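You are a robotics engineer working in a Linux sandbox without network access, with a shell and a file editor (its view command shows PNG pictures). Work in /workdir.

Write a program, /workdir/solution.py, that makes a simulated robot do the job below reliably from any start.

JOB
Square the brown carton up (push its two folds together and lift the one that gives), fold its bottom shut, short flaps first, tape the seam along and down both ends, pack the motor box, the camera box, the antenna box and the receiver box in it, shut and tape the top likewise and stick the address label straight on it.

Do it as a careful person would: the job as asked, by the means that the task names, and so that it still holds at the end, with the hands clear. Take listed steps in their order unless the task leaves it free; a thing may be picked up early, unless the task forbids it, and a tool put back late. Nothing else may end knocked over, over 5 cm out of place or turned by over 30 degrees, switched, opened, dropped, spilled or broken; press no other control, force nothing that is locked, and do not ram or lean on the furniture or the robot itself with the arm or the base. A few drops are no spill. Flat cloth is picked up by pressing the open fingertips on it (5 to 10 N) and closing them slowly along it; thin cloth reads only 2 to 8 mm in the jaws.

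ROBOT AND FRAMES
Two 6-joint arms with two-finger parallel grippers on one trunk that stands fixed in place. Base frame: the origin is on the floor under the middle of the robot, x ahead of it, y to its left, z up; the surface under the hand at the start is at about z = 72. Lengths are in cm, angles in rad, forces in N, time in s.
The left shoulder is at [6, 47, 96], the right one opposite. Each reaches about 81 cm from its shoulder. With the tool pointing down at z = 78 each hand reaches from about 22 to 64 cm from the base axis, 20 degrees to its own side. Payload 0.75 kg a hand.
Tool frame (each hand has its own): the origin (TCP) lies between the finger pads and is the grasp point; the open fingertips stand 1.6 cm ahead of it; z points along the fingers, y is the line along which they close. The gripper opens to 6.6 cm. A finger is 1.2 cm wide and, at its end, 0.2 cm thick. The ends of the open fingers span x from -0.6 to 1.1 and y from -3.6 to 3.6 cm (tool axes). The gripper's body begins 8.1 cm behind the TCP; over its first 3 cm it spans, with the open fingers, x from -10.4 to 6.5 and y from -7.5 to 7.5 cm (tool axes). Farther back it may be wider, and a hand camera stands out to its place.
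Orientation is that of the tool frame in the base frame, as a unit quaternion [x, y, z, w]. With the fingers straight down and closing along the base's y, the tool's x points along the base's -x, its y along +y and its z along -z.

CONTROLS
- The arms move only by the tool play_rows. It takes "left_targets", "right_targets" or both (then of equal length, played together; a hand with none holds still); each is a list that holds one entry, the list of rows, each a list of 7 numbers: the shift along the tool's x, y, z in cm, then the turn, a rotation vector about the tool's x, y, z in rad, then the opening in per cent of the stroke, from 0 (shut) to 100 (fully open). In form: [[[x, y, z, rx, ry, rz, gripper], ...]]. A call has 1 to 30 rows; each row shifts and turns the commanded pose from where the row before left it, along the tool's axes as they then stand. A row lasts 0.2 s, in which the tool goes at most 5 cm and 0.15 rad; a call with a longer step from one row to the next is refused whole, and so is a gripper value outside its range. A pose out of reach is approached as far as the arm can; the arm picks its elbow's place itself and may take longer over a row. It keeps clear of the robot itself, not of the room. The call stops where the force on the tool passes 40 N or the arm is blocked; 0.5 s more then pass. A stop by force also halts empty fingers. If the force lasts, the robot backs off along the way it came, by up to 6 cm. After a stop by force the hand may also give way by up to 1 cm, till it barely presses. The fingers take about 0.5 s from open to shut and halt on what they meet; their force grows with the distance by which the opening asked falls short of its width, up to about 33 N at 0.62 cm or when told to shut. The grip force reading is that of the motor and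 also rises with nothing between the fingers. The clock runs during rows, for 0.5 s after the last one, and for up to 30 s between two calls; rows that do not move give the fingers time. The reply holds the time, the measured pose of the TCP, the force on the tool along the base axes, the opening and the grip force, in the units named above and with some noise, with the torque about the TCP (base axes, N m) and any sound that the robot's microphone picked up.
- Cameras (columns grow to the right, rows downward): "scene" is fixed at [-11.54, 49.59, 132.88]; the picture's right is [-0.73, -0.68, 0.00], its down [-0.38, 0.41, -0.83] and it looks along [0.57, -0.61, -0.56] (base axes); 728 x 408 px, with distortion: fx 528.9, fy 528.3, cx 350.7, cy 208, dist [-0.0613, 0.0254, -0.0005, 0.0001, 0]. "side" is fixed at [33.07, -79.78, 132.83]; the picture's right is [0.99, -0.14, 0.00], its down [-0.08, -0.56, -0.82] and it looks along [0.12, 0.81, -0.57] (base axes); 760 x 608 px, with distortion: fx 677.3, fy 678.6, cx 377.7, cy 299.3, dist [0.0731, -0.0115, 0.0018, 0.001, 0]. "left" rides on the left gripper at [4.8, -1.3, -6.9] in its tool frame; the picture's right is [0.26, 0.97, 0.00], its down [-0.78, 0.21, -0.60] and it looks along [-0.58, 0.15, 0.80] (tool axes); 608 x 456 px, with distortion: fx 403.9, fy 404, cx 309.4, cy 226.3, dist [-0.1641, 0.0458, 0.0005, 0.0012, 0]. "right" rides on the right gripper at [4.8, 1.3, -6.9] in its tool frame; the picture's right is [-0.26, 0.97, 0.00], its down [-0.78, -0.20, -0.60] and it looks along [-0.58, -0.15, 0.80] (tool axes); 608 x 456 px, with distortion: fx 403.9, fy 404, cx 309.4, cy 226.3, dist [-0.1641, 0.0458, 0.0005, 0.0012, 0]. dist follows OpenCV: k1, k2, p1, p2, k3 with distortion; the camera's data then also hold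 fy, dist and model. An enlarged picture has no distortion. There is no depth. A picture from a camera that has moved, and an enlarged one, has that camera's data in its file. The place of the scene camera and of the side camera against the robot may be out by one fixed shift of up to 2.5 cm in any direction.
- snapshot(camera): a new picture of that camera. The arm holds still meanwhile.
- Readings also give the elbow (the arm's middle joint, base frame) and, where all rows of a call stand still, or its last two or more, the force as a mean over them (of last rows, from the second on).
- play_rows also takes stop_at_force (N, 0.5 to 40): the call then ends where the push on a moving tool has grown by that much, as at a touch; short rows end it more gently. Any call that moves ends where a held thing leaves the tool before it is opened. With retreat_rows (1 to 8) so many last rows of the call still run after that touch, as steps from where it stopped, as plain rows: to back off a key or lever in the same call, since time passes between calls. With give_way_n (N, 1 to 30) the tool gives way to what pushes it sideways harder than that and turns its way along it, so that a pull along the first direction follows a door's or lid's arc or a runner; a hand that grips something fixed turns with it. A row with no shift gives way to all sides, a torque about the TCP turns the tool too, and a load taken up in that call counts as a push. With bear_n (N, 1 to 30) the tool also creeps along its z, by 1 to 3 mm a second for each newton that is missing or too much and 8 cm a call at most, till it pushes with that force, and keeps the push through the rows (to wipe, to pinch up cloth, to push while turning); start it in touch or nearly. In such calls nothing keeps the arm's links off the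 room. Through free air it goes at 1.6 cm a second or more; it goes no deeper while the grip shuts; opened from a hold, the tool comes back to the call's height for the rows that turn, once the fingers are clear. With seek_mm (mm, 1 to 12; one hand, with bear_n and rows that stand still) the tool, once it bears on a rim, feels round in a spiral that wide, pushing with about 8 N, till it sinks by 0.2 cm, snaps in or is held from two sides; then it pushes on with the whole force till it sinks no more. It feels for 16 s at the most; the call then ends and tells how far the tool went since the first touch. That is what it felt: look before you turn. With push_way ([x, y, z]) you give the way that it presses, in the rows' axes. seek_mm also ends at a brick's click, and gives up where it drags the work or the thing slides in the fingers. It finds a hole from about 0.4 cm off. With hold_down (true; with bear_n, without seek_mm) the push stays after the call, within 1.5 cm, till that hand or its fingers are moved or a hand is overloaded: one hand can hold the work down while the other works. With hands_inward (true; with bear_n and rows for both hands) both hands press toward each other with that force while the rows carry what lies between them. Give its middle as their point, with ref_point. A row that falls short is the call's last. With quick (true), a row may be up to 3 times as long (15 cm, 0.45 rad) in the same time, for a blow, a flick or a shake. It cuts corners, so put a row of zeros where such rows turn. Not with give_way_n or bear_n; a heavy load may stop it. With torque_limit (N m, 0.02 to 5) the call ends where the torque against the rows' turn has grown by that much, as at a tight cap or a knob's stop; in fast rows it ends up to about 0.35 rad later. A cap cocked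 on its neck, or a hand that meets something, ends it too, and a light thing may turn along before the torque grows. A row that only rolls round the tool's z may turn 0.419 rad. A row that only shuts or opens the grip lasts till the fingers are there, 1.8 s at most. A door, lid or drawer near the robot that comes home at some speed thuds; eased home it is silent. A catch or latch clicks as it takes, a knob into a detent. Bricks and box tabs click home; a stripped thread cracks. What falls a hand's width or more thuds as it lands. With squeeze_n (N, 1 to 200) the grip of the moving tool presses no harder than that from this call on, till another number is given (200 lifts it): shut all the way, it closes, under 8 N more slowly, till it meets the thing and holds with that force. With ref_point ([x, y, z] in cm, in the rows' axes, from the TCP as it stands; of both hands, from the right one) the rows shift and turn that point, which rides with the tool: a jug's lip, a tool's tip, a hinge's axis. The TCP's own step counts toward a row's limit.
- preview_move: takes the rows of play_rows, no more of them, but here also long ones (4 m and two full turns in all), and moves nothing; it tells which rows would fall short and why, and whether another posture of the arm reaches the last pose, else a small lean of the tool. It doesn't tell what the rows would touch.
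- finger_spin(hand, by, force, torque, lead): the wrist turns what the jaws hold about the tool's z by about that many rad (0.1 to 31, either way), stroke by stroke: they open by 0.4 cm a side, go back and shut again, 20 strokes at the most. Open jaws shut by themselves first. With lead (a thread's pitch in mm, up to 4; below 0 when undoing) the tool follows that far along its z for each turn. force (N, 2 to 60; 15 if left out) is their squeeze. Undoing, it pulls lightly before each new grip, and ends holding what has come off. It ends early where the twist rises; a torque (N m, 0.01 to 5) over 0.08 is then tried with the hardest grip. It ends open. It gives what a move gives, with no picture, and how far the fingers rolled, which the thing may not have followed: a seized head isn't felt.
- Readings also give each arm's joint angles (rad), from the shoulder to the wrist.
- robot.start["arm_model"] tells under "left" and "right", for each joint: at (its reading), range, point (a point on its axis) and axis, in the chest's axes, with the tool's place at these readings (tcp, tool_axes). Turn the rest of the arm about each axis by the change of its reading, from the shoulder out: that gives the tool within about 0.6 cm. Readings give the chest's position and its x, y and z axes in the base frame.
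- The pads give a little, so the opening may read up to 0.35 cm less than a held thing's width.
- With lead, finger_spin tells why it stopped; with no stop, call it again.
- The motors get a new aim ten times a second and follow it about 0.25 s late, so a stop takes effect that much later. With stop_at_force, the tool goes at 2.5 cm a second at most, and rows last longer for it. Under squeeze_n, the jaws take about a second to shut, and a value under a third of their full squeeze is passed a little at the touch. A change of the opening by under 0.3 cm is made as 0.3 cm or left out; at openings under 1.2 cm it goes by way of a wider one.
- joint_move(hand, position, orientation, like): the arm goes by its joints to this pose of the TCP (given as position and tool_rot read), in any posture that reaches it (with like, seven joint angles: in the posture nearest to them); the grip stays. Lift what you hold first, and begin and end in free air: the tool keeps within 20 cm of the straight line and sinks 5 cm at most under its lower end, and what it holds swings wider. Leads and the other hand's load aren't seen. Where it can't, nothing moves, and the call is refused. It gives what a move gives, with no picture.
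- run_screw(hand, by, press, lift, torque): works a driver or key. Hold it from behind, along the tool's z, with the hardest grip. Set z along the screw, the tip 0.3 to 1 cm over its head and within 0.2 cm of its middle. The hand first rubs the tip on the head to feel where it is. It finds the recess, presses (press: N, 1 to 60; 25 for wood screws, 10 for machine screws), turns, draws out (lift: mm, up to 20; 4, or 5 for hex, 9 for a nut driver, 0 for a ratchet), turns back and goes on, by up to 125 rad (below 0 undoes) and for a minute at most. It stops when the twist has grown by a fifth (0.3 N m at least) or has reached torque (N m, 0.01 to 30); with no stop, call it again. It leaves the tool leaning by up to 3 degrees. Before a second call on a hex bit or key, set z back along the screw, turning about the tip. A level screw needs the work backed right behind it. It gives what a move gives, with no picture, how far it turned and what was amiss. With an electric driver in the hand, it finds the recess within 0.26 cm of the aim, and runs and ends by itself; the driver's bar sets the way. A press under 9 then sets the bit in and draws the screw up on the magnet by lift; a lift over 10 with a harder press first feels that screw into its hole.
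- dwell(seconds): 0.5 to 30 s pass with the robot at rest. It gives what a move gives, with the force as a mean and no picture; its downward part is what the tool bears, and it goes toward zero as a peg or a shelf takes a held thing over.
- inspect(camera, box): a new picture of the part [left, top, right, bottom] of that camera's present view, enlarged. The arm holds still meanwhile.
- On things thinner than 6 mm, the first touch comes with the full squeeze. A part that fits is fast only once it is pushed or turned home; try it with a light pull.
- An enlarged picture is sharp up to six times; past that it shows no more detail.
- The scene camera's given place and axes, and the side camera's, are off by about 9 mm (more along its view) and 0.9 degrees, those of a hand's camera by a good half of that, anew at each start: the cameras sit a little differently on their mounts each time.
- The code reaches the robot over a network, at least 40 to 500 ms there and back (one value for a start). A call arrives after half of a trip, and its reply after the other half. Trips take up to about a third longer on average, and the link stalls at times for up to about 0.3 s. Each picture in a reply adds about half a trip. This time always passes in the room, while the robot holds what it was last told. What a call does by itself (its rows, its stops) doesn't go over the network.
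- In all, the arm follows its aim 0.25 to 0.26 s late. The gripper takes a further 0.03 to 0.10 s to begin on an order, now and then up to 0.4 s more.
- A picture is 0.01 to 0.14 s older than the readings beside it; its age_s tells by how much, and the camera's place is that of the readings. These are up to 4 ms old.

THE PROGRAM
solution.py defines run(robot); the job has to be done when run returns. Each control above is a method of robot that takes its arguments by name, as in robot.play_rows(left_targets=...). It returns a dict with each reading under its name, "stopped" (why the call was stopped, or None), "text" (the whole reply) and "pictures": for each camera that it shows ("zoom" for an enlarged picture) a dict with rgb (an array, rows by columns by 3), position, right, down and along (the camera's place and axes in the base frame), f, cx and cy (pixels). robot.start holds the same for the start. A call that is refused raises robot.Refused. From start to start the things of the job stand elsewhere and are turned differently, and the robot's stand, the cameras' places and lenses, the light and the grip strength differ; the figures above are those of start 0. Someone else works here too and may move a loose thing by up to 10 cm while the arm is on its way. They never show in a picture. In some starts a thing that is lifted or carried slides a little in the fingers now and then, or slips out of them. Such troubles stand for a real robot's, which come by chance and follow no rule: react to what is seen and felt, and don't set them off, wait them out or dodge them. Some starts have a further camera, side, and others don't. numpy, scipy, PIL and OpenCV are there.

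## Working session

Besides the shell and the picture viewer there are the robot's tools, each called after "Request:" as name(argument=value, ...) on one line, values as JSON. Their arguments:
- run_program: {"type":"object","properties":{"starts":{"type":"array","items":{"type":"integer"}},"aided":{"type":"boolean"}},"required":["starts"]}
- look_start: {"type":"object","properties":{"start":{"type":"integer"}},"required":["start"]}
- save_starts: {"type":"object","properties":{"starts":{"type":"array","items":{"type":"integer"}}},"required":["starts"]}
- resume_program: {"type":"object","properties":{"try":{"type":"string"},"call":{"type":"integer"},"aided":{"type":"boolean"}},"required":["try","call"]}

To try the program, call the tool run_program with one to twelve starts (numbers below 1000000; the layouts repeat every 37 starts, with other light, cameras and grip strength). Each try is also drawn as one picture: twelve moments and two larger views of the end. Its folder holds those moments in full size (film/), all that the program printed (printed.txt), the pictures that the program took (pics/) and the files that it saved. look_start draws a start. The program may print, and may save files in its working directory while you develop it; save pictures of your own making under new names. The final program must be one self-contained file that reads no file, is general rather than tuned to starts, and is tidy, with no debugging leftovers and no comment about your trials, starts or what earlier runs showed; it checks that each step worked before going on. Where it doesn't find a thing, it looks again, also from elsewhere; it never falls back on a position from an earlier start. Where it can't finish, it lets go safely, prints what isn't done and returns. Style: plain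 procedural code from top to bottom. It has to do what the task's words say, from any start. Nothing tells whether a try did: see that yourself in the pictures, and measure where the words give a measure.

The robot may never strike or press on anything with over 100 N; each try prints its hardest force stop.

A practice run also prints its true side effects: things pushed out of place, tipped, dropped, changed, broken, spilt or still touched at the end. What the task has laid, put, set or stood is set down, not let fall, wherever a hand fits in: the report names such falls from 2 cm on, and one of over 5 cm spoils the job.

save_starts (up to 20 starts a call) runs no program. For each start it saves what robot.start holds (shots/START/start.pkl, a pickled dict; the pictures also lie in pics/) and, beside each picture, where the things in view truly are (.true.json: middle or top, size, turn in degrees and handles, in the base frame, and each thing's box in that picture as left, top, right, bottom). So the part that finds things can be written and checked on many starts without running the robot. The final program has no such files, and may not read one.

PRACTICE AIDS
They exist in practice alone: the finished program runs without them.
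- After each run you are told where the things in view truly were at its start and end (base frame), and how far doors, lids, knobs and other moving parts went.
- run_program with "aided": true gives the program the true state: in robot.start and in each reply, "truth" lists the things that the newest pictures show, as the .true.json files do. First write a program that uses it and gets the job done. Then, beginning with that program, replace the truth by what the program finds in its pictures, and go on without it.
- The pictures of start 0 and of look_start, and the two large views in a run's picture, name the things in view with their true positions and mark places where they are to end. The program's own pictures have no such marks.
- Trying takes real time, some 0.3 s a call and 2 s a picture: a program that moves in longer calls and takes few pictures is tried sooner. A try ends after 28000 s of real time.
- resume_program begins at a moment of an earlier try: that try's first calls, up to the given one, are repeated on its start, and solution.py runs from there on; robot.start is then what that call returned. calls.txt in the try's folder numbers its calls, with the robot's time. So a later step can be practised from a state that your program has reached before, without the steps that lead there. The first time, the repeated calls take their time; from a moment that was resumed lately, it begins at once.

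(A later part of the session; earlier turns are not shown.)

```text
truly, at the start (base frame, cm): brown carton middle [38.0, -11.2, 72.2], turned -99.0 degrees; motor box middle [28.7, 18.3, 74.0], turned 4.0 degrees; brown carton inside top [33.6, -10.5, 79.8], turned -99.0 degrees; camera box middle [30.1, 6.7, 73.8], turned -94.0 degrees; antenna box middle [41.7, 20.6, 73.4], turned 79.0 degrees; receiver box middle [38.6, 7.9, 73.2], turned 145.0 degrees; address label middle [49.5, 16.0, 79.5], turned -81.0 degrees; brown carton left bottom flap middle [30.1, -6.4, 72.8], turned to 0.0 degrees (shut 90.0, open 0.0); brown carton front bottom flap middle [29.2, -9.8, 72.2], turned to 0.0 degrees (shut 90.0, open 0.0); brown carton left wall middle [38.5, -7.8, 72.8], turned to 2.0 degrees (shut 90.0, open 0.0); label feeder middle [53.3, 16.6, 75.7], turned -81.0 degrees; brown carton back bottom flap middle [26.8, -24.6, 73.1], turned to 0.0 degrees (shut 90.0, open 0.0); brown carton back wall middle [35.6, -26.0, 73.1], turned to 178.0 degrees (shut 90.0, open 0.0); brown carton left top flap middle [46.9, -9.1, 72.8], turned to 0.0 degrees (shut 90.0, open 0.0); brown carton front top flap middle [46.7, -12.6, 72.2], turned to 0.0 degrees (shut 90.0, open 0.0); brown carton right bottom flap middle [26.7, -28.2, 72.4], turned to -0.0 degrees (shut 90.0, open 0.0)
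truly, at the end (base frame, cm): brown carton middle [44.3, -13.5, 77.2], turned -88.0 degrees; motor box middle [40.5, -11.5, 74.6], turned -177.0 degrees; brown carton inside top [36.7, -13.8, 72.8], turned -88.0 degrees; camera box middle [33.1, -12.4, 74.4], turned 91.0 degrees; antenna box middle [40.5, -19.8, 74.1], turned 89.0 degrees; receiver box middle [34.2, -19.1, 73.9], turned -89.0 degrees; address label middle [33.3, -13.2, 82.5], turned -178.0 degrees; brown carton right top flap middle [36.8, -21.3, 81.8], turned to 91.4 degrees (shut 90.0, open 0.0); brown carton right wall middle [37.0, -25.2, 77.2], turned to 88.2 degrees (shut 90.0, open 0.0); brown carton back top flap middle [32.8, -14.3, 82.3], turned to 90.4 degrees (shut 90.0, open 0.0); red tape gun middle [47.5, -47.2, 74.9], turned 15.0 degrees; brown carton front top flap middle [40.5, -13.6, 82.3], turned to 90.4 degrees (shut 90.0, open 0.0); brown carton right bottom flap middle [36.8, -21.3, 72.5], turned to 89.7 degrees (shut 90.0, open 0.0); brown carton back wall middle [29.0, -14.5, 77.2], turned to 91.8 degrees (shut 90.0, open 0.0); brown carton left top flap middle [36.5, -6.6, 81.5], turned to 96.7 degrees (shut 90.0, open 0.0); label feeder middle [53.3, 16.6, 75.7], turned -81.0 degrees
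truly, parts that move: brown carton left bottom flap turns from 90 (shut) to 0 (open) degrees: 0 at the start, 0 to 172 on the way, 89.7 at the end; brown carton front bottom flap turns from 90 (shut) to 0 (open) degrees: 0 at the start, 0 to 90.6 on the way, 90 at the end; brown carton left wall turns from 90 (shut) to 0 (open) degrees: 2 at the start, 2 to 135 on the way, 88.2 at the end; brown carton back bottom flap turns from 90 (shut) to 0 (open) degrees: 0 at the start, 0 to 90.6 on the way, 90 at the end; brown carton back wall turns from 90 (shut) to 0 (open) degrees: 178 at the start, 45 to 178 on the way, 91.8 at the end; brown carton left top flap turns from 90 (shut) to 0 (open) degrees: 0 at the start, 0 to 172 on the way, 96.7 at the end; brown carton front top flap turns from 90 (shut) to 0 (open) degrees: 0 at the start, -56.4 to 90.6 on the way, 90.4 at the end; brown carton right bottom flap turns from 90 (shut) to 0 (open) degrees: -0 at the start, -0 to 172 on the way, 89.7 at the end
END travel1 t 1560.8 calls 693 real 1543 
 slow@667

start 19: the program ran to its end; ended at 1407 s after 712 calls; force stops 0; side effects: none; picture: runs/138_start19/film.png
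truly, at the start (base frame, cm): brown carton middle [49.7, -15.6, 72.2], turned -98.0 degrees; motor box middle [41.1, 1.4, 74.0], turned 162.0 degrees; brown carton inside top [45.2, -15.0, 79.8], turned -98.0 degrees; camera box middle [31.3, 4.0, 73.8], turned -149.0 degrees; antenna box middle [45.6, 15.3, 73.4], turned -83.0 degrees; receiver box middle [34.9, 16.5, 73.2], turned -80.0 degrees; address label middle [57.3, 12.2, 79.5], turned -107.0 degrees; brown carton left bottom flap middle [41.7, -11.0, 72.8], turned to 0.0 degrees (shut 90.0, open 0.0); brown carton front bottom flap middle [40.9, -14.5, 72.2], turned to 0.0 degrees (shut 90.0, open 0.0); brown carton back bottom flap middle [38.9, -29.3, 73.1], turned to 0.0 degrees (shut 90.0, open 0.0); brown carton left wall middle [50.1, -12.2, 72.8], turned to 2.0 degrees (shut 90.0, open 0.0); label feeder middle [60.9, 11.1, 75.7], turned -107.0 degrees; brown carton right bottom flap middle [38.8, -32.8, 72.4], turned to -0.0 degrees (shut 90.0, open 0.0); brown carton back wall middle [47.7, -30.5, 73.1], turned to 178.0 degrees (shut 90.0, open 0.0); brown carton right wall middle [47.2, -34.0, 72.4], turned to 2.0 degrees (shut 90.0, open 0.0); brown carton left top flap middle [58.6, -13.3, 72.8], turned to 0.0 degrees (shut 90.0, open 0.0)
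truly, at the end (base frame, cm): brown carton middle [46.8, -9.9, 77.2], turned -87.0 degrees; motor box middle [42.6, -8.7, 74.5], turned -89.0 degrees; brown carton inside top [39.1, -10.3, 72.8], turned -87.0 degrees; camera box middle [35.4, -9.3, 74.3], turned 92.0 degrees; antenna box middle [42.9, -16.2, 74.1], turned -95.0 degrees; receiver box middle [36.3, -16.2, 73.9], turned -91.0 degrees; address label middle [35.5, -10.0, 82.5], turned -177.0 degrees; brown carton right top flap middle [39.4, -17.8, 81.8], turned to 91.4 degrees (shut 90.0, open 0.0); brown carton right wall middle [39.7, -21.6, 77.2], turned to 89.3 degrees (shut 90.0, open 0.0); red tape gun middle [45.4, -48.4, 74.9], turned 6.0 degrees; brown carton back top flap middle [35.2, -10.7, 82.3], turned to 90.4 degrees (shut 90.0, open 0.0); brown carton front top flap middle [42.9, -10.1, 82.3], turned to 90.3 degrees (shut 90.0, open 0.0); brown carton back wall middle [31.4, -10.9, 77.2], turned to 90.7 degrees (shut 90.0, open 0.0); brown carton left top flap middle [38.7, -3.0, 81.7], turned to 93.5 degrees (shut 90.0, open 0.0)
truly, parts that move: brown carton left bottom flap turns from 90 (shut) to 0 (open) degrees: 0 at the start, 0 to 172 on the way, 89.7 at the end; brown carton front bottom flap turns from 90 (shut) to 0 (open) degrees: 0 at the start, 0 to 90.7 on the way, 90 at the end; brown carton back bottom flap turns from 90 (shut) to 0 (open) degrees: 0 at the start, 0 to 90.6 on the way, 90 at the end; brown carton left wall turns from 90 (shut) to 0 (open) degrees: 2 at the start, 2 to 135 on the way, 89.3 at the end; brown carton right bottom flap turns from 90 (shut) to 0 (open) degrees: -0 at the start, -0 to 172 on the way, 89.9 at the end; brown carton back wall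 turns from 90 (shut) to 0 (open) degrees: 178 at the start, 45 to 178 on the way, 90.7 at the end; brown carton right wall turns from 90 (shut) to 0 (open) degrees: 2 at the start, 2 to 135 on the way, 89.3 at the end; brown carton left top flap turns from 90 (shut) to 0 (open) degrees: 0 at the start, 0 to 172 on the way, 93.5 at the end
END travel1 t 1406.5 calls 712 real 1462 
 slow@681

start 33: the program ran to its end; ended at 2252 s after 1149 calls; force stops 0; side effects: none; picture: runs/138_start33/film.png
truly, at the start (base frame, cm): brown carton middle [35.4, -11.8, 72.2], turned -88.0 degrees; motor box middle [29.4, 17.4, 74.0], turned 120.0 degrees; brown carton inside top [31.0, -11.9, 79.8], turned -88.0 degrees; camera box middle [29.0, 5.1, 73.8], turned -11.0 degrees; antenna box middle [41.5, 15.6, 73.4], turned -77.0 degrees; receiver box middle [47.5, 4.9, 73.2], turned -72.0 degrees; address label middle [56.6, 10.1, 79.5], turned -90.0 degrees; label feeder middle [60.4, 10.1, 75.7], turned -90.0 degrees; brown carton back wall middle [35.8, -26.8, 73.1], turned to 178.0 degrees (shut 90.0, open 0.0); brown carton left wall middle [35.3, -8.3, 72.8], turned to 2.0 degrees (shut 90.0, open 0.0); brown carton left top flap middle [43.8, -8.1, 72.8], turned to 0.0 degrees (shut 90.0, open 0.0); brown carton back top flap middle [44.7, -26.6, 73.1], turned to 0.0 degrees (shut 90.0, open 0.0); brown carton back bottom flap middle [27.0, -27.0, 73.1], turned to 0.0 degrees (shut 90.0, open 0.0); brown carton right wall middle [35.9, -30.3, 72.4], turned to 2.0 degrees (shut 90.0, open 0.0); brown carton right top flap middle [44.4, -30.1, 72.4], turned to -0.0 degrees (shut 90.0, open 0.0); brown carton right bottom flap middle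 [27.4, -30.5, 72.4], turned to -0.0 degrees (shut 90.0, open 0.0)
truly, at the end (base frame, cm): brown carton middle [45.6, -9.6, 77.2], turned -89.0 degrees; motor box middle [41.7, -8.6, 74.5], turned -1.0 degrees; brown carton inside top [37.9, -9.7, 72.8], turned -89.0 degrees; camera box middle [34.6, -8.9, 74.3], turned -89.0 degrees; antenna box middle [41.9, -15.9, 74.1], turned -91.0 degrees; receiver box middle [35.6, -15.1, 73.9], turned -89.0 degrees; address label middle [34.0, -9.1, 82.5], turned -179.0 degrees; brown carton right top flap middle [37.9, -17.3, 81.9], turned to 90.0 degrees (shut 90.0, open 0.0); brown carton right wall middle [38.0, -21.1, 77.2], turned to 88.4 degrees (shut 90.0, open 0.0); red tape gun middle [45.0, -55.5, 74.9], turned -7.0 degrees; brown carton back top flap middle [34.0, -10.1, 82.3], turned to 90.3 degrees (shut 90.0, open 0.0); brown carton front top flap middle [41.8, -9.6, 82.3], turned to 90.2 degrees (shut 90.0, open 0.0); brown carton back wall middle [30.2, -10.2, 77.2], turned to 91.6 degrees (shut 90.0, open 0.0)
truly, parts that move: brown carton back wall turns from 90 (shut) to 0 (open) degrees: 178 at the start, 45 to 178 on the way, 91.6 at the end; brown carton left wall turns from 90 (shut) to 0 (open) degrees: 2 at the start, 2 to 135 on the way, 88.4 at the end; brown carton left top flap turns from 90 (shut) to 0 (open) degrees: 0 at the start, 0 to 172 on the way, 92.5 at the end; brown carton back top flap turns from 90 (shut) to 0 (open) degrees: 0 at the start, -68.8 to 90.4 on the way, 90.3 at the end; brown carton back bottom flap turns from 90 (shut) to 0 (open) degrees: 0 at the start, 0 to 90.4 on the way, 90 at the end; brown carton right wall turns from 90 (shut) to 0 (open) degrees: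 2 at the start, 2 to 135 on the way, 88.4 at the end; brown carton right top flap turns from 90 (shut) to 0 (open) degrees: -0 at the start, -0 to 147.2 on the way, 90 at the end; brown carton right bottom flap turns from 90 (shut) to 0 (open) degrees: -0 at the start, -0 to 172 on the way, 89.7 at the end
END travel1 t 2252.3 calls 1149 real 2348 
 park_box3@59 take_box: the motor box is no longer where it was 
 park_box4@87 take_box>check_hold: the left hand does not hold the receiver box 
 park_box4@113 put_on_deck>go>move: the left hand fell short of its way 
 pack_box3@479 : something is in the way of the antenna box 
 fold_flaps2@634 : the flaps do not stay folded 
 tape_half3@714 locate: the tape is not to be seen

start 14: the program ran to its end; ended at 1478 s after 678 calls; force stops 0; side effects: none; picture: runs/138_start14/film.png
truly, at the start (base frame, cm): brown carton middle [36.4, -13.9, 72.2], turned -98.0 degrees; motor box middle [29.5, 13.0, 74.0], turned 132.0 degrees; brown carton inside top [32.0, -13.3, 79.8], turned -98.0 degrees; camera box middle [42.1, 15.5, 73.8], turned 46.0 degrees; antenna box middle [37.9, 3.9, 73.4], turned -167.0 degrees; receiver box middle [53.8, -0.4, 73.2], turned -163.0 degrees; address label middle [53.2, 16.1, 79.5], turned -100.0 degrees; label feeder middle [57.0, 15.4, 75.7], turned -100.0 degrees; brown carton back wall middle [34.3, -28.7, 73.1], turned to 178.0 degrees (shut 90.0, open 0.0); brown carton left wall middle [36.9, -10.4, 72.8], turned to 2.0 degrees (shut 90.0, open 0.0); brown carton back top flap middle [43.1, -30.0, 73.1], turned to 0.0 degrees (shut 90.0, open 0.0); brown carton front top flap middle [45.2, -15.1, 72.2], turned to 0.0 degrees (shut 90.0, open 0.0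); brown carton left top flap middle [45.3, -11.6, 72.8], turned to 0.0 degrees (shut 90.0, open 0.0); brown carton back bottom flap middle [25.5, -27.5, 73.1], turned to 0.0 degrees (shut 90.0, open 0.0); brown carton front bottom flap middle [27.6, -12.7, 72.2], turned to 0.0 degrees (shut 90.0, open 0.0); brown carton right wall middle [33.8, -32.2, 72.4], turned to 2.0 degrees (shut 90.0, open 0.0)
truly, at the end (base frame, cm): brown carton middle [46.2, -11.8, 77.2], turned -87.0 degrees; motor box middle [41.7, -10.1, 74.6], turned -87.0 degrees; brown carton inside top [38.5, -12.1, 72.8], turned -87.0 degrees; camera box middle [34.9, -11.4, 74.3], turned 93.0 degrees; antenna box middle [42.3, -18.3, 74.1], turned -88.0 degrees; receiver box middle [36.2, -18.1, 73.9], turned 91.0 degrees; address label middle [34.9, -11.8, 82.5], turned -175.0 degrees; brown carton right top flap middle [38.9, -19.6, 81.7], turned to 92.6 degrees (shut 90.0, open 0.0); brown carton right wall middle [39.1, -23.4, 77.2], turned to 89.2 degrees (shut 90.0, open 0.0); red tape gun middle [47.1, -46.2, 74.9], turned 17.0 degrees; brown carton back top flap middle [34.7, -12.5, 82.3], turned to 90.5 degrees (shut 90.0, open 0.0); brown carton front top flap middle [42.4, -12.0, 82.3], turned to 90.4 degrees (shut 90.0, open 0.0); brown carton right bottom flap middle [38.9, -19.6, 72.5], turned to 89.7 degrees (shut 90.0, open 0.0); brown carton back wall middle [30.9, -12.7, 77.2], turned to 90.8 degrees (shut 90.0, open 0.0); brown carton left top flap middle [38.2, -4.9, 81.5], turned to 96.3 degrees (shut 90.0, open 0.0); brown carton back bottom flap middle [34.7, -12.5, 72.2], turned to 90.0 degrees (shut 90.0, open 0.0)
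truly, parts that move: brown carton back wall turns from 90 (shut) to 0 (open) degrees: 178 at the start, 45 to 178 on the way, 90.8 at the end; brown carton left wall turns from 90 (shut) to 0 (open) degrees: 2 at the start, 2 to 135 on the way, 89.2 at the end; brown carton back top flap turns from 90 (shut) to 0 (open) degrees: 0 at the start, -70 to 90.6 on the way, 90.5 at the end; brown carton front top flap turns from 90 (shut) to 0 (open) degrees: 0 at the start, -65.1 to 90.7 on the way, 90.4 at the end; brown carton left top flap turns from 90 (shut) to 0 (open) degrees: 0 at the start, 0 to 172 on the way, 96.3 at the end; brown carton back bottom flap turns from 90 (shut) to 0 (open) degrees: 0 at the start, -1.1 to 90.8 on the way, 90 at the end; brown carton front bottom flap turns from 90 (shut) to 0 (open) degrees: 0 at the start, -1.5 to 90.7 on the way, 90 at the end; brown carton right wall turns from 90 (shut) to 0 (open) degrees: 2 at the start, 2 to 135 on the way, 89.2 at the end
END travel1 t 1477.7 calls 678 real 1267

start 23: the program ran to its end; ended at 593 s after 274 calls; force stops 0; side effects: ct motor is still touched; ct camera is still touched; ct antenna is still touched; ct receiver is still touched; picture: runs/138_start23/film.png
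truly, at the start (base frame, cm): brown carton middle [40.9, -8.5, 72.2], turned -88.0 degrees; motor box middle [29.8, 15.4, 74.0], turned 173.0 degrees; brown carton inside top [36.4, -8.7, 79.8], turned -88.0 degrees; camera box middle [21.9, 5.2, 73.8], turned 88.0 degrees; antenna box middle [29.1, 25.0, 73.4], turned -85.0 degrees; receiver box middle [45.6, 7.9, 73.2], turned 157.0 degrees; address label middle [47.6, 21.3, 79.5], turned -101.0 degrees; brown carton left wall middle [40.8, -5.0, 72.8], turned to 2.0 degrees (shut 90.0, open 0.0); brown carton left bottom flap middle [32.3, -5.4, 72.8], turned to 0.0 degrees (shut 90.0, open 0.0); brown carton front bottom flap middle [32.0, -8.9, 72.2], turned to 0.0 degrees (shut 90.0, open 0.0); brown carton left top flap middle [49.2, -4.6, 72.8], turned to 0.0 degrees (shut 90.0, open 0.0); brown carton front top flap middle [49.8, -8.1, 72.2], turned to 0.0 degrees (shut 90.0, open 0.0); brown carton back wall middle [41.5, -23.5, 73.1], turned to 178.0 degrees (shut 90.0, open 0.0); brown carton back bottom flap middle [32.6, -23.9, 73.1], turned to 0.0 degrees (shut 90.0, open 0.0); brown carton back top flap middle [50.4, -23.1, 73.1], turned to 0.0 degrees (shut 90.0, open 0.0); brown carton right wall middle [41.7, -27.0, 72.4], turned to 2.0 degrees (shut 90.0, open 0.0)
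truly, at the end (base frame, cm): brown carton middle [30.8, -11.0, 84.6], turned -92.0 degrees; motor box middle [13.4, 4.6, 85.3], turned 180.0 degrees; brown carton inside top [38.5, -11.2, 89.1], turned -92.0 degrees; camera box middle [13.4, -4.8, 85.1], turned 179.0 degrees; antenna box middle [3.6, -5.0, 84.7], turned 180.0 degrees; receiver box middle [3.7, 4.6, 84.5], turned -180.0 degrees; address label middle [47.6, 21.4, 79.5], turned -101.0 degrees; brown carton left bottom flap middle [38.6, -3.9, 88.7], turned to 99.4 degrees (shut 90.0, open 0.0); brown carton right wall middle [38.2, -22.5, 84.6], turned to 89.2 degrees (shut 90.0, open 0.0); brown carton right bottom flap middle [38.3, -18.7, 88.9], turned to 96.4 degrees (shut 90.0, open 0.0); brown carton left wall middle [38.8, -0.1, 84.6], turned to 89.2 degrees (shut 90.0, open 0.0); brown carton front bottom flap middle [34.6, -11.1, 89.7], turned to 90.8 degrees (shut 90.0, open 0.0); brown carton back bottom flap middle [42.3, -11.5, 89.7], turned to 90.6 degrees (shut 90.0, open 0.0); brown carton back wall middle [46.1, -11.6, 84.6], turned to 90.8 degrees (shut 90.0, open 0.0); red tape gun middle [35.4, -31.2, 80.7], turned -96.0 degrees; brown carton right top flap middle [38.1, -22.5, 76.2], turned to -0.0 degrees (shut 90.0, open 0.0)
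truly, parts that move: brown carton left wall turns from 90 (shut) to 0 (open) degrees: 2 at the start, 2 to 135 on the way, 89.2 at the end; brown carton left bottom flap turns from 90 (shut) to 0 (open) degrees: 0 at the start, 0 to 172 on the way, 99.4 at the end; brown carton front bottom flap turns from 90 (shut) to 0 (open) degrees: 0 at the start, 0 to 90.8 on the way, 90.8 at the end; brown carton left top flap turns from 90 (shut) to 0 (open) degrees: 0 at the start, 0 to 0 on the way, 0 at the end; brown carton front top flap turns from 90 (shut) to 0 (open) degrees: 0 at the start, -2.1 to 3.6 on the way, -2.1 at the end; brown carton back wall turns from 90 (shut) to 0 (open) degrees: 178 at the start, 45 to 178 on the way, 90.8 at the end; brown carton back bottom flap turns from 90 (shut) to 0 (open) degrees: 0 at the start, 0 to 90.7 on the way, 90.6 at the end; brown carton back top flap turns from 90 (shut) to 0 (open) degrees: 0 at the start, -1.1 to 5.2 on the way, 4.2 at the end
END tape_half1 t 593.2 calls 274 real 648 
 tape_half1@217 run_tape>move>play: stopped in row 12 (right hand): the held thing left the tool 
 tape_half1@237 take_gun>locate_gun>locate: the tape gun is not to be seen 
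 tape_half1@252 take_gun: the right hand cannot get at the tape gun 
 tape_half1@270 take_gun: the tape gun is no longer where it was

start 7: the program ran to its end; ended at 1525 s after 694 calls; force stops 0; side effects: none; picture: runs/138_start7/film.png
truly, at the start (base frame, cm): brown carton middle [40.9, -16.5, 72.2], turned -96.0 degrees; motor box middle [34.8, 14.1, 74.0], turned -10.0 degrees; brown carton inside top [36.4, -16.0, 79.8], turned -96.0 degrees; camera box middle [32.8, 5.3, 73.8], turned -105.0 degrees; antenna box middle [41.9, 11.6, 73.4], turned -84.0 degrees; receiver box middle [43.7, 1.3, 73.2], turned 127.0 degrees; address label middle [53.3, 11.5, 79.5], turned -90.0 degrees; brown carton back wall middle [39.2, -31.4, 73.1], turned to 178.0 degrees (shut 90.0, open 0.0); brown carton left wall middle [41.3, -13.0, 72.8], turned to 2.0 degrees (shut 90.0, open 0.0); brown carton back top flap middle [48.1, -32.3, 73.1], turned to 0.0 degrees (shut 90.0, open 0.0); brown carton back bottom flap middle [30.4, -30.4, 73.1], turned to 0.0 degrees (shut 90.0, open 0.0); brown carton front top flap middle [49.7, -17.4, 72.2], turned to 0.0 degrees (shut 90.0, open 0.0); brown carton front bottom flap middle [32.0, -15.5, 72.2], turned to 0.0 degrees (shut 90.0, open 0.0); brown carton right wall middle [38.8, -34.9, 72.4], turned to 2.0 degrees (shut 90.0, open 0.0); brown carton left top flap middle [49.7, -13.9, 72.8], turned to 0.0 degrees (shut 90.0, open 0.0); brown carton left bottom flap middle [32.8, -12.0, 72.8], turned to 0.0 degrees (shut 90.0, open 0.0)
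truly, at the end (base frame, cm): brown carton middle [45.1, -10.5, 77.2], turned -90.0 degrees; motor box middle [40.3, -9.0, 74.5], turned -90.0 degrees; brown carton inside top [37.4, -10.5, 72.8], turned -90.0 degrees; camera box middle [33.2, -8.6, 74.4], turned 92.0 degrees; antenna box middle [40.6, -16.3, 74.1], turned -90.0 degrees; receiver box middle [34.5, -16.2, 73.9], turned 91.0 degrees; address label middle [33.8, -9.3, 82.5], turned 179.0 degrees; brown carton right top flap middle [37.4, -18.0, 81.8], turned to 91.9 degrees (shut 90.0, open 0.0); brown carton right wall middle [37.5, -21.8, 77.2], turned to 89.3 degrees (shut 90.0, open 0.0); red tape gun middle [47.2, -51.4, 74.9], turned 17.0 degrees; brown carton back top flap middle [33.5, -10.7, 82.3], turned to 90.4 degrees (shut 90.0, open 0.0); brown carton front top flap middle [41.3, -10.5, 82.3], turned to 90.4 degrees (shut 90.0, open 0.0); brown carton right bottom flap middle [37.4, -18.0, 72.5], turned to 89.7 degrees (shut 90.0, open 0.0); brown carton back wall middle [29.7, -10.7, 77.2], turned to 90.7 degrees (shut 90.0, open 0.0)
truly, parts that move: brown carton back wall turns from 90 (shut) to 0 (open) degrees: 178 at the start, 45 to 178 on the way, 90.7 at the end; brown carton left wall turns from 90 (shut) to 0 (open) degrees: 2 at the start, 2 to 135 on the way, 89.3 at the end; brown carton back top flap turns from 90 (shut) to 0 (open) degrees: 0 at the start, -67.8 to 90.6 on the way, 90.4 at the end; brown carton back bottom flap turns from 90 (shut) to 0 (open) degrees: 0 at the start, 0 to 90.5 on the way, 90 at the end; brown carton front top flap turns from 90 (shut) to 0 (open) degrees: 0 at the start, -70 to 90.6 on the way, 90.4 at the end; brown carton front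 bottom flap turns from 90 (shut) to 0 (open) degrees: 0 at the start, 0 to 90.6 on the way, 90 at the end; brown carton right wall turns from 90 (shut) to 0 (open) degrees: 2 at the start, 2 to 135 on the way, 89.3 at the end; brown carton left top flap turns from 90 (shut) to 0 (open) degrees: 0 at the start, 0 to 172 on the way, 95.3 at the end
END travel1 t 1525.0 calls 694 real 1549 
 slow@666
```

```bash
cd /workdir; W=190 dev/lg 138_start23 | sed -n '/tape_half1/,$p' | grep -v '^tape half' | cut -c1-190 | head -48
```

```text
CHECKPOINT tape_half1 call 173 t=383.7 real=431
387.1 carton x 39.3 y -10.8 yaw -91.6 N50 R95 F50 L95 err [0.5 0. 0.1] yaw 0.4 q=0.91
400.2 gun err [ 0.6 -0.1] yaw 0.6 q=0.77 (old)
close 0.97 6699 [0.04 0.06 0. ] -0.20443739053828835
hung [7.27 0.88 0.52 0.9 ]
down t=431.1 roller uvz [-1. -1.2 0.7] swivel 8.6 (7.3) play -0.3 off model [ 1.1 -0.2 -1.2] F [15. 11. 7.] w 2.17 grip 27.7 
432.6 heard: rip
436.9 heard: rip, rip, rip
edge t=436.9 roller uvz [ 9.3 -0.6 0.6] swivel 7.9 (7.3) play 1.0 off model [1.1 0.3 0.5] F [10. 4. 8.] w 2.17 grip 27.4 
leant t=441.6 roller uvz [10.4 -1. 0.7] swivel 7.2 (7.3) play 4.0 off model [0.9 1.7 0.5] F [3. 0. 2.] w 2.23 grip 27.9 
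over t=444.3 roller uvz [14.1 -1. -2.4] swivel 6.7 (7.3) play -1.2 off model [ 0.7 -0.4 0.4] F [ 1. -2. 1.] w 2.17 grip 26.8 
447.0 heard: rip
w2 t=447.0 roller uvz [12.5 -0.2 -4.5] swivel 5.7 (7.3) play -6.9 off model [ 0.3 -2.8 -0.1] F [ 8. -16. -4.] w 2.3 grip 27.6 
tab t=449.3 roller uvz [12.5 0.1 -6.4] swivel 6.1 (7.3) play -6.9 off model [ 0.4 -2.8 -0. ] F [ 2. -11. 3.] w 2.32 grip 28.1 
453.6 heard: rip, rip
up t=453.6 roller uvz [11.6 0.5 0.4] swivel 6.2 (7.3) play -6.0 off model [ 0.4 -1.6 0.2] F [ 0. -10. -10.] w 2.32 grip 27.8 
again t=457.5 roller uvz [12.6 -0.5 -7. ] swivel 6.5 (7.3) play -6.9 off model [ 0.5 -2.8 -0.1] F [ 1. -5. 1.] w 2.28 grip 28.0 
464.4 heard: snap, thud
464.4 STOP stopped in row 12 (right hand): the held thing left the tool; the commanded pose is now the measured one
TROUBLE 464.4 call 217 tape_half:1874 > run_tape:1847 > move:414 > play:2350 > play:376 stopped in row 12 (right hand): the held thing left the tool; the commanded pose is now the measured o
474.8 gun err [1.3 4.6] yaw 25.5 q=0.41 
480.9 carton x 39.0 y -10.8 yaw -91.6 N90 R95 F90 L95 err [ 0.5 -0. 0.1] yaw 0.4 q=0.78
493.2 find_gun gun NOT FOUND q=0.07
497.7 find_gun gun NOT FOUND q=0.18
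502.3 find_gun gun NOT FOUND q=-0.09
508.7 find_gun gun NOT FOUND q=0.07
TROUBLE 508.7 call 237 tape_half:1873 > take_gun:1744 > locate_gun:1712 > locate:1011 the tape gun is not to be seen
520.1 carton NOT FOUND x 39.0 y -10.8 yaw -91.6 N90 R95 F90 L95 err [0.6 0.2 0.1] yaw 0.4 q=0.75
528.9 carton x 39.0 y -11.0 yaw -91.6 N90 R95 F90 L95 err [ 0.5 -0. 0.1] yaw 0.4 q=0.84
544.8 gun err [16.3 10.2] yaw 139.2 q=0.44 (old)
TROUBLE 544.8 call 252 tape_half:1873 > take_gun:1747 the right hand cannot get at the tape gun
557.0 carton NOT FOUND x 39.0 y -11.0 yaw -91.6 N90 R95 F90 L95 err [0.5 0.1 0.1] yaw 0.4 q=0.76
564.7 carton x 39.0 y -11.1 yaw -90.8 N90 R95 F90 L95 err [ 0.5 -0.1 0.1] yaw 1.2 q=0.85
580.3 gun err [15.3 10.9] yaw 155.5 q=0.66 (old)
close -1.00 2496 [-5.97 -1.2 0. ] 19.163452162687
TROUBLE 584.9 call 270 tape_half:1873 > take_gun:1754 the tape gun is no longer where it was
carton [30.8, -11.0, 84.6] -92.0 90 Bb=90.6 Fb=90.8 Lb=99.4 Rb=96.4
Stopped, because the tape gun is no longer where it was. Not done: taping the bottom, packing the boxes, shutting the top, taping the top, sticking the label on.
CHECKPOINT end call 274 t=593.2 real=648
```

```bash
cd /workdir && dev/tq 138 | cut -c1-170 | head -70
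```

```text
138/13 1 le 10.9, 0.8 ov 14.2,-2.1 w2 12.6, -4. ta 12.6, -6. up 10.8, 0.7 v 1.1 off(-0.3 -1.6 0.9) ag 12.6,-6.7 0.27 0.24
138/13 2 le 10.3, 0.7 ov 13.8,-2.5 w2 12.1,-4.4 ta 12.1,-6.2 up 10.1, 0.8 v-0.4 off(0.3 -0.5 1.1) ag  12.,-6.9 0.29 0.26
138/13 3 le  9.5, 0.9 ov 13.2,-2.2 w2 12.2,-4.9 ta 12.1,-6.8 up 12.1,-0.9 v 1.2 off(-0.1 -2.4 0.) ag 12.2,-7.7 0.23 0.22
138/13 4 le 10.7, 0.9 ov  14.,-1.8 w2 12.4,-4.2 ta 12.5,-6.3 up 10.9, 0.8 v 0.9 off(0.5 -1.6 0.7) ag 12.4,-6.7 0.28 0.25
138/14 1 le 12.5,-1.3 ov 14.3, -2. w2 12.4,-3.7 ta 12.5,-5.9 up 10.7, 0.9 v 0.3 off(-0.5 -2.6 -0.4) ag 12.5,-6.5 0.32 0.30
138/14 2 le  9.8, 0.9 ov 13.2,-2.2 w2 12.3,-4.5 ta 12.3,-6.4 up 12.3,-0.7 v 2.1 off(-1.7 -2.8 0.1) ag 12.2,-7.2 0.32 0.31
138/14 3 le 12.2,-1.1 ov 14.2,-2.2 w2 12.2, -4. ta 12.2,-6.2 up 11.3, 0.5 v 0.5 off(-0.3 -2.5 -0.7) ag 12.5,-7.1 0.31 0.29
138/14 4 le 10.3, 0.8 ov 13.5,-1.9 w2 12.5,-4.5 ta 12.5,-6.6 up 11.7, 0.3 v 1.2 off(-0.5 -2.7 -0.6) ag 12.6,-7.3 0.35 0.29
138/19 1 le 10.5, 0.7 ov  14.,-2.3 w2 12.5,-4.5 ta 12.5,-6.5 up 12.6,-0.8 v 1.5 off(0.3 -2.7 0.2) ag 12.6,-7.1 0.25 0.24
138/19 2 le 10.1, 0.7 ov 13.5,-2.2 w2 12.1,-4.3 ta 12.2,-6.1 up 12.2,-0.7 v 0.5 off(0.6 -2.5 0.2) ag 12.1,-6.9 0.31 0.28
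138/19 3 le 10.1, 0.7 ov 13.6,-2.3 w2 12.1,-4.6 ta 12.3,-6.8 up 11.4, 0.3 v 1.3 off(0.6 -1.9 0.3) ag 12.3,-7.3 0.29 0.25
138/19 4 le  9.8, 0.9 ov 13.4,-2.1 w2 12.4,-4.6 ta 12.4,-6.7 up 11.5, 0.3 v 0.8 off(1.2 -1.6 0.5) ag 12.4,-7.3 0.35 0.31
138/23 1 le 10.4, 0.7 ov 14.1,-2.4 w2 12.5,-4.5 ta 12.5,-6.4 up 11.6, 0.4 v 0.5 off(0.4 -1.6 0.2) ag 12.6, -7.
138/26 1 le 10.4, 0.8 ov 13.9,-2.3 w2 12.4,-4.3 ta 12.5,-6.4 up 11.1, 0.7 v  1. off(0.7 -1.9 0.6) ag 12.6,-7.2 0.32 0.30
138/26 2 le  9.8, 0.8 ov 13.2,-2.2 w2 12.2,-4.5 ta 12.2,-6.4 up  12.,-0.5 v-0.1 off(0.7 -2.3 0.1) ag 12.2,-7.2 0.33 0.31
138/26 3 le  9.8, 0.8 ov 13.4,-2.4 w2 12.2,-4.6 ta 12.2,-6.8 up 11.4, 0.2 v 0.7 off(1. -1.8 0.5) ag 12.3,-7.5 0.32 0.29
138/26 4 le 10.4, 0.7 ov 13.5,-1.9 w2 12.4,-4.4 ta 12.4,-6.5 up 11.6, 0.4 v 1.3 off(1. -1.6 0.4) ag 12.4,-7.2 0.33 0.31
138/27 1 le 10.1, 0.9 ov 15.5,-4.5 w2 12.7,-4.7 ta 12.7, -7. up 12.5,-0.9 v 0.8 off(0.4 -3.3 -0.2) ag 12.6,-7.5 0.31 0.26
138/27 2 le  9.5, 0.9 ov 14.3,-3.8 w2  12.,-4.8 ta  12.,-6.8 up  12., -1. v-0.8 off(1.5 -2.8 -0.1) ag 12.1,-7.6 0.29 0.26
138/27 3 le 10.2, 0.7 ov 14.6,-3.6 w2 12.2,-4.9 ta 12.4,-7.1 up 12.3,-0.8 v 0.7 off(0.6 -2.9 -0.2) ag 12.4,-7.4 0.55 0.49
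138/27 4 le 10.1, 0.8 ov 14.1,-2.8 w2 12.5,-4.9 ta 12.5,-6.9 up 12.5,-1.1 v 1.2 off(0.6 -2.6 -0.1) ag 12.5,-7.6 0.39 0.35
138/3 1 le 10.8, 0.7 ov 15.7,-4.2 w2 12.3,-4.1 ta 12.3,-6.1 up 10.9, 0.7 v 0.9 off(-0.4 -2.6 0.3) ag 12.5,-6.8 0.36 0.34
138/3 2 le 10.2, 0.8 ov 15.5,-4.1 w2 12.4,-4.6 ta 12.3,-6.4 up 11.3, 0.4 v 0.3 off(0.2 -2. 0.6) ag 12.2,-7.1 0.37 0.33
138/3 3 le 10.8, 0.7 ov 15.4,-3.7 w2 12.4,-4.5 ta 12.2,-6.4 up 12.2,-0.4 v 1.1 off(-0.3 -2.5 0.3) ag  13.,-7.5 0.35 0.33
138/3 4 le 10.1,  1. ov  15.,-4.2 w2 12.4,-5.2 ta 12.3,-7.1 up 12.3,-1.5 v 0.8 off(-0.3 -3.3 0.5) ag 12.4,-7.7 0.37 0.34
138/33 1 le 12.5,-0.8 ov 14.6,-1.7 w2 12.5,-3.2 ta 12.5,-5.3 up 11.1,  1. v-0.2 off(0.4 -2. -0.2) ag 12.5,-6.6 0.28 0.23
138/33 2 le 10.1, 0.9 ov 13.3,-1.6 w2  12., -4. ta  12.,-6.1 up  9.4,  1. v-1.6 off(0.8 -2. 0.5) ag 12.1,-7.1 0.28 0.25
138/33 3 le 12.9,-0.2 ov 15.2,-1.3 w2 12.1,-2.9 ta 12.2, -5. up 11.8, 1.1 v-0.2 off(0.6 -2.1 -0.8) ag 13.2,-6.1 0.01 0.02
138/33 3 le 12.4, 0.1 ov 14.8,-0.9 w2 12.1,-2.7 ta 12.2, -5. up 11.3, 1.5 v 0.8 off(0.1 -1.8 -0.7) ag 12.9,-5.7 0.01 0.03
138/33 3 le 12.3, 0.3 ov 14.6,-0.6 w2 12.3,-2.8 ta 12.2,-4.7 up 11.2, 1.6 v-0.3 off(0.9 -2. -0.9) ag 12.7,-5.7 0.01 0.06
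138/33 3 le 12.3,-0.8 ov 14.3,-1.5 w2 12.2,-3.5 ta 12.1,-5.5 up 10.6,  1. v 0.4 off(0.4 -2.1 -0.2) ag 12.1,-6.2 0.30 0.25
138/33 4 le  13., 0.1 ov 15.1,-0.6 w2 12.4,-2.3 ta 12.4,-4.6 up 11.8, 1.8 v 0.3 off(0.8 -1.8 -0.6) ag 13.3,-5.5 0.55 0.52
138/33 4 le 12.6, -1. ov 14.5,-1.6 w2 12.5,-3.2 ta 12.5,-5.1 up 10.9, 1.3 v 1.2 off(0.1 -2.1 -0.) ag 12.6,-6.1 0.29 0.26
138/36 1 le 10.3, 0.8 ov 14.7,-3.5 w2 12.4,-4.8 ta 12.6, -7. up 12.6,-1.3 v 0.8 off(-0.5 -2.6 0.3) ag 12.7,-7.8 0.51 0.51
138/36 2 le  9.5, 0.9 ov 13.8,-3.2 w2 12.2,-5.1 ta 12.2,-6.9 up 12.1,-1.2 v-0.5 off(1.1 -2.4 0.4) ag 12.1,-7.5 0.48 0.47
138/36 3 le  9.3, 0.9 ov 13.4,-2.9 w2 12.1,-4.8 ta 12.2, -7. up 12.3,-0.9 v 1.1 off(0.3 -2.4 0.3) ag 12.3,-7.9 0.53 0.45
138/36 4 le  9.9, 0.7 ov 13.9,-2.9 w2 12.5,-4.8 ta 12.5,-6.9 up 12.6,-1.1 v 1.4 off(0.1 -2.4 0.4) ag 12.4,-7.4 0.34 0.30
138/57 1 le 10.6, 0.7 ov 14.7, -3. w2 12.7,-4.5 ta 12.6,-6.2 up 12.5,-0.6 v  1. off(-0. -2.6 -0.3) ag 12.6,-6.9 0.39 0.34
138/57 2 le 10.2,  1. ov 14.2,-2.7 w2  12.,-4.3 ta  12.,-6.1 up 11.5,  0. v 1.5 off(-1.4 -1.9 -0.1) ag  12.,-6.9 0.36 0.35
138/57 3 le 10.3, 0.9 ov 14.1,-2.6 w2 12.2,-4.4 ta 12.1,-6.6 up 11.5, 0.1 v 0.6 off(0.3 -2. -0.) ag 12.2,-7.3 0.34 0.32
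138/57 4 le 10.3, 0.9 ov  14.,-2.3 w2 12.6,-4.5 ta 12.5,-6.5 up 11.7, 0.2 v 1.1 off(0.3 -2.6 -0.3) ag 12.5,-7.3 0.38 0.35
138/67 1 le 10.2, 0.8 ov 13.6,-2.1 w2 12.5,-4.5 ta 12.6,-6.6 up 12.6,-0.7 v-0.7 off(0.9 -2.7 0.2) ag 12.6, -7. 0.15 0.13
138/67 2 le  9.7, 0.8 ov 13.4,-2.5 w2 12.1,-4.6 ta 12.1,-6.6 up  12.,-0.7 v 0.9 off(-0.8 -2.7 0.3) ag  12.,-7.3 0.17 0.14
138/67 3 le 10.2, 0.8 ov 13.6,-1.9 w2 12.2,-4.3 ta 12.2,-6.5 up  11., 0.5 v 0.9 off(0.2 -2.5 0.5) ag 12.2,-7.1 0.14 0.13
138/67 4 le  9.9, 0.7 ov 13.3, -2. w2 12.5,-4.8 ta 12.4,-6.6 up 12.3,-0.6 v 1.1 off(0.4 -2.7 0.3) ag 12.5,-7.5 0.16 0.14
138/7 1 le 10.7, 0.9 ov 14.1,-2.2 w2 12.6,-4.4 ta 12.6,-6.4 up 11.6, 0.7 v  2. off(-0.3 -1.3 0.2) ag 12.6,-6.8 0.15 0.13
138/7 2 le 10.3, 0.9 ov 13.5,-1.8 w2 12.1, -4. ta 12.2, -6. up  9.6, 1.1 v-0.6 off(0.9 -2.5 -0.1) ag 12.2,-6.7 0.20 0.17
138/7 3 le 10.1, 0.8 ov 13.1,-1.6 w2 12.1,-4.3 ta 12.2,-6.4 up 10.1, 0.9 v 1.2 off(0.7 -1.9 0.6) ag 12.1, -7. 0.49 0.44
138/7 4 le 12.6,-1.1 ov 14.5,-2.1 w2 12.4, -4. ta 12.4,-5.9 up 10.6, 0.7 v 0.1 off(0.7 -2.7 -0.6) ag 12.6,-6.9 0.18 0.15
```

```bash
cd /workdir && W=150 dev/lg 138_start33 | sed -n '/tape_half3/,/stick_label1/p' | grep -E 'hung|down|edge|leant|over|w2|contrast|up t|TROUBLE|CHECK' | cut -c1-135 | sed -n '1,62p'; ls runs/138_start23/pics | tail -22 | head -8
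```

```text
CHECKPOINT tape_half3 call 641 t=1274.7 real=1152
hung [6.7 1.51 0.67 0.94]
down t=1355.2 roller uvz [-0.5 -0.7 2. ] swivel 8.6 (6.7) play 0.2 off model [ 1. 0.5 -1.9] F [7. 4. 1.] w 2.18 grip 32.2 
edge t=1360.9 roller uvz [11.5 -0.8 0.4] swivel 8.4 (6.7) play 0.7 off model [ 0.9 0.7 -0.7] F [ 9. 4. -1.] w 2.18 grip 32.6 
leant t=1365.4 roller uvz [12.9 -1.4 -0.2] swivel 9.0 (6.7) play 0.0 off model [ 0.9 0.4 -0.5] F [-1. 1. 0.] w 2.18 grip 33.2 
over t=1367.9 roller uvz [15.2 -0.5 -1.3] swivel 8.6 (6.7) play -0.4 off model [ 0.7 0.2 -0.4] F [ 1. -1. 1.] w 2.18 grip 32.5 
w2 t=1370.4 roller uvz [12.1 -0.6 -2.9] swivel 9.0 (6.7) play -4.7 off model [ 0.8 -1.5 -0.7] F [10. -8. -8.] w 2.26 grip 33.3 
up t=1376.6 roller uvz [11.8 -0.2 1.1] swivel 8.3 (6.7) play -6.4 off model [ 0.6 -2.1 -0.8] F [ 1. 0. -13.] w 2.27 grip 33.2 
contrast [0.23 0.27]
contrast [0.05 0.03]
contrast [0.02 0. ]
contrast [0.01 0.02]
contrast [0.02 0.04]
TROUBLE 1420.3 call 714 tape_half:1877 > locate:1011 the tape is not to be seen
hung [5.46 1.21 1.05 0.94]
down t=1475.4 roller uvz [-1.5 0.1 2.1] swivel 6.1 (5.5) play 0.4 off model [ 0.5 0.6 -1.8] F [3. 3. 0.] w 2.18 grip 32.2 
edge t=1481.1 roller uvz [11.1 0. 0.5] swivel 6.0 (5.5) play 0.2 off model [ 0.3 0.4 -0.7] F [12. 3. 1.] w 2.18 grip 32.5 
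leant t=1485.6 roller uvz [12.4 -0.1 0.1] swivel 5.9 (5.5) play 0.0 off model [ 0.1 0.4 -0.4] F [-1. -0. -1.] w 2.18 grip 32.6 
over t=1488.1 roller uvz [14.8 0.5 -0.9] swivel 6.1 (5.5) play -0.7 off model [ 0.2 0.2 -0.4] F [ 1. -2. 2.] w 2.18 grip 32.4 
w2 t=1490.6 roller uvz [12.1 0.8 -2.7] swivel 6.3 (5.5) play -5.9 off model [ 0.3 -1.9 -0.7] F [ 8. -9. -8.] w 2.27 grip 33.3 
up t=1497.0 roller uvz [11.3 0.8 1.5] swivel 5.8 (5.5) play -5.7 off model [ 0.1 -1.8 -0.7] F [ 2. 0. -13.] w 2.27 grip 32.9 
contrast [0.63 0.64]
contrast [0.02 0.01]
contrast [0.54 0.55]
contrast [0.01 0.01]
contrast [0.03 0.05]
contrast [0.37 0.38]
contrast [0.01 0.01]
TROUBLE 1540.5 call 778 tape_half:1877 > locate:1011 the tape is not to be seen
hung [7.52 1.46 0.74 0.94]
down t=1599.0 roller uvz [-1.2 -1.3 2.1] swivel 9.1 (7.5) play 0.3 off model [ 1.1 0.6 -2.1] F [ 2. 3. -2.] w 2.18 grip 32.3 
edge t=1604.6 roller uvz [11.1 -1.1 0.5] swivel 8.9 (7.5) play 0.1 off model [ 1. 0.5 -0.8] F [14. 4. -1.] w 2.18 grip 32.1 
leant t=1609.1 roller uvz [12.3 -1.2 0.3] swivel 9.7 (7.5) play 0.4 off model [ 1.2 0.6 -0.5] F [ 0. 1. -0.] w 2.18 grip 32.7 
over t=1611.6 roller uvz [14.6 -0.6 -0.6] swivel 9.6 (7.5) play -0.2 off model [ 1. 0.3 -0.5] F [ 1. -1. 2.] w 2.18 grip 32.8 
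w2 t=1614.2 roller uvz [12.3 -0.4 -2.8] swivel 9.0 (7.5) play -6.6 off model [ 0.8 -2.1 -0.9] F [ 8. -9. -9.] w 2.27 grip 33.1 
up t=1620.4 roller uvz [11.2 -0.3 1.6] swivel 9.5 (7.5) play -6.1 off model [ 0.9 -2. -0.9] F [ 1. 1. -13.] w 2.27 grip 33.3 
contrast [0.64 0.65]
contrast [0.02 0.02]
contrast [0.53 0.54]
contrast [0.01 0.01]
contrast [0.06 0.08]
contrast [0.01 0.01]
contrast [0.42 0.43]
contrast [0.01 0.02]
TROUBLE 1664.2 call 844 tape_half:1877 > locate:1011 the tape is not to be seen
hung [5.87 1.3 0.83 0.94]
down t=1720.7 roller uvz [-1.3 -0.6 1.5] swivel 6.5 (5.9) play 0.2 off model [ 0.7 0.5 -1.5] F [2. 2. 1.] w 2.18 grip 32.7 
edge t=1726.3 roller uvz [ 9.5 -0.5 0.7] swivel 6.7 (5.9) play 0.5 off model [ 0.7 0.6 -0.1] F [12. 5. 3.] w 2.18 grip 31.8 
leant t=1730.8 roller uvz [12.3 -0.4 -0.8] swivel 6.6 (5.9) play -1.6 off model [ 0.5 -0.1 0.1] F [ 1. -1. -1.] w 2.18 grip 32.4 
over t=1733.4 roller uvz [14.3 -0.2 -1.5] swivel 6.7 (5.9) play -1.6 off model [ 0.4 -0.2 0.1] F [ 1. -2. 1.] w 2.18 grip 32.0 
w2 t=1736.0 roller uvz [12.2 0.5 -3.5] swivel 6.4 (5.9) play -6.4 off model [ 0.4 -2.1 -0.1] F [ 9. -12. -9.] w 2.29 grip 32.9 
up t=1742.2 roller uvz [10.6 0.4 1. ] swivel 6.6 (5.9) play -6.4 off model [ 0.4 -2.1 -0.2] F [ 1. 0. -12.] w 2.27 grip 33.5 
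contrast [0.67 0.68]
contrast [0.63 0.63]
contrast [0.59 0.59]
contrast [0.32 0.3 ]
contrast [0.25 0.25]
CHECKPOINT tape_half4 call 904 t=1773.3 real=1516
hung [11.73 1.23 1.01 0.91]
down t=1922.1 roller uvz [-0.5 -1.4 1.8] swivel 15.0 (11.7) play 0.2 off model [ 1.1 0.6 -2. ] F [ 1. 1. -1.] w 2.18 grip 32.1 
edge t=1927.7 roller uvz [11.1 -1.3 0.7] swivel 15.5 (11.7) play 0.6 off model [ 1.4 0.7 -0.6] F [11. 4. 2.] w 2.18 grip 32.2 
leant t=1932.2 roller uvz [13. -0.9 0.1] swivel 15.9 (11.7) play -0.3 off model [ 1.4 0.3 -0.4] F [2. 1. 1.] w 2.18 grip 32.0 
281_left.json
281_left.png
282_right.json
282_right.png
289_right.json
289_right.png
290_scene.json
290_scene.png
```

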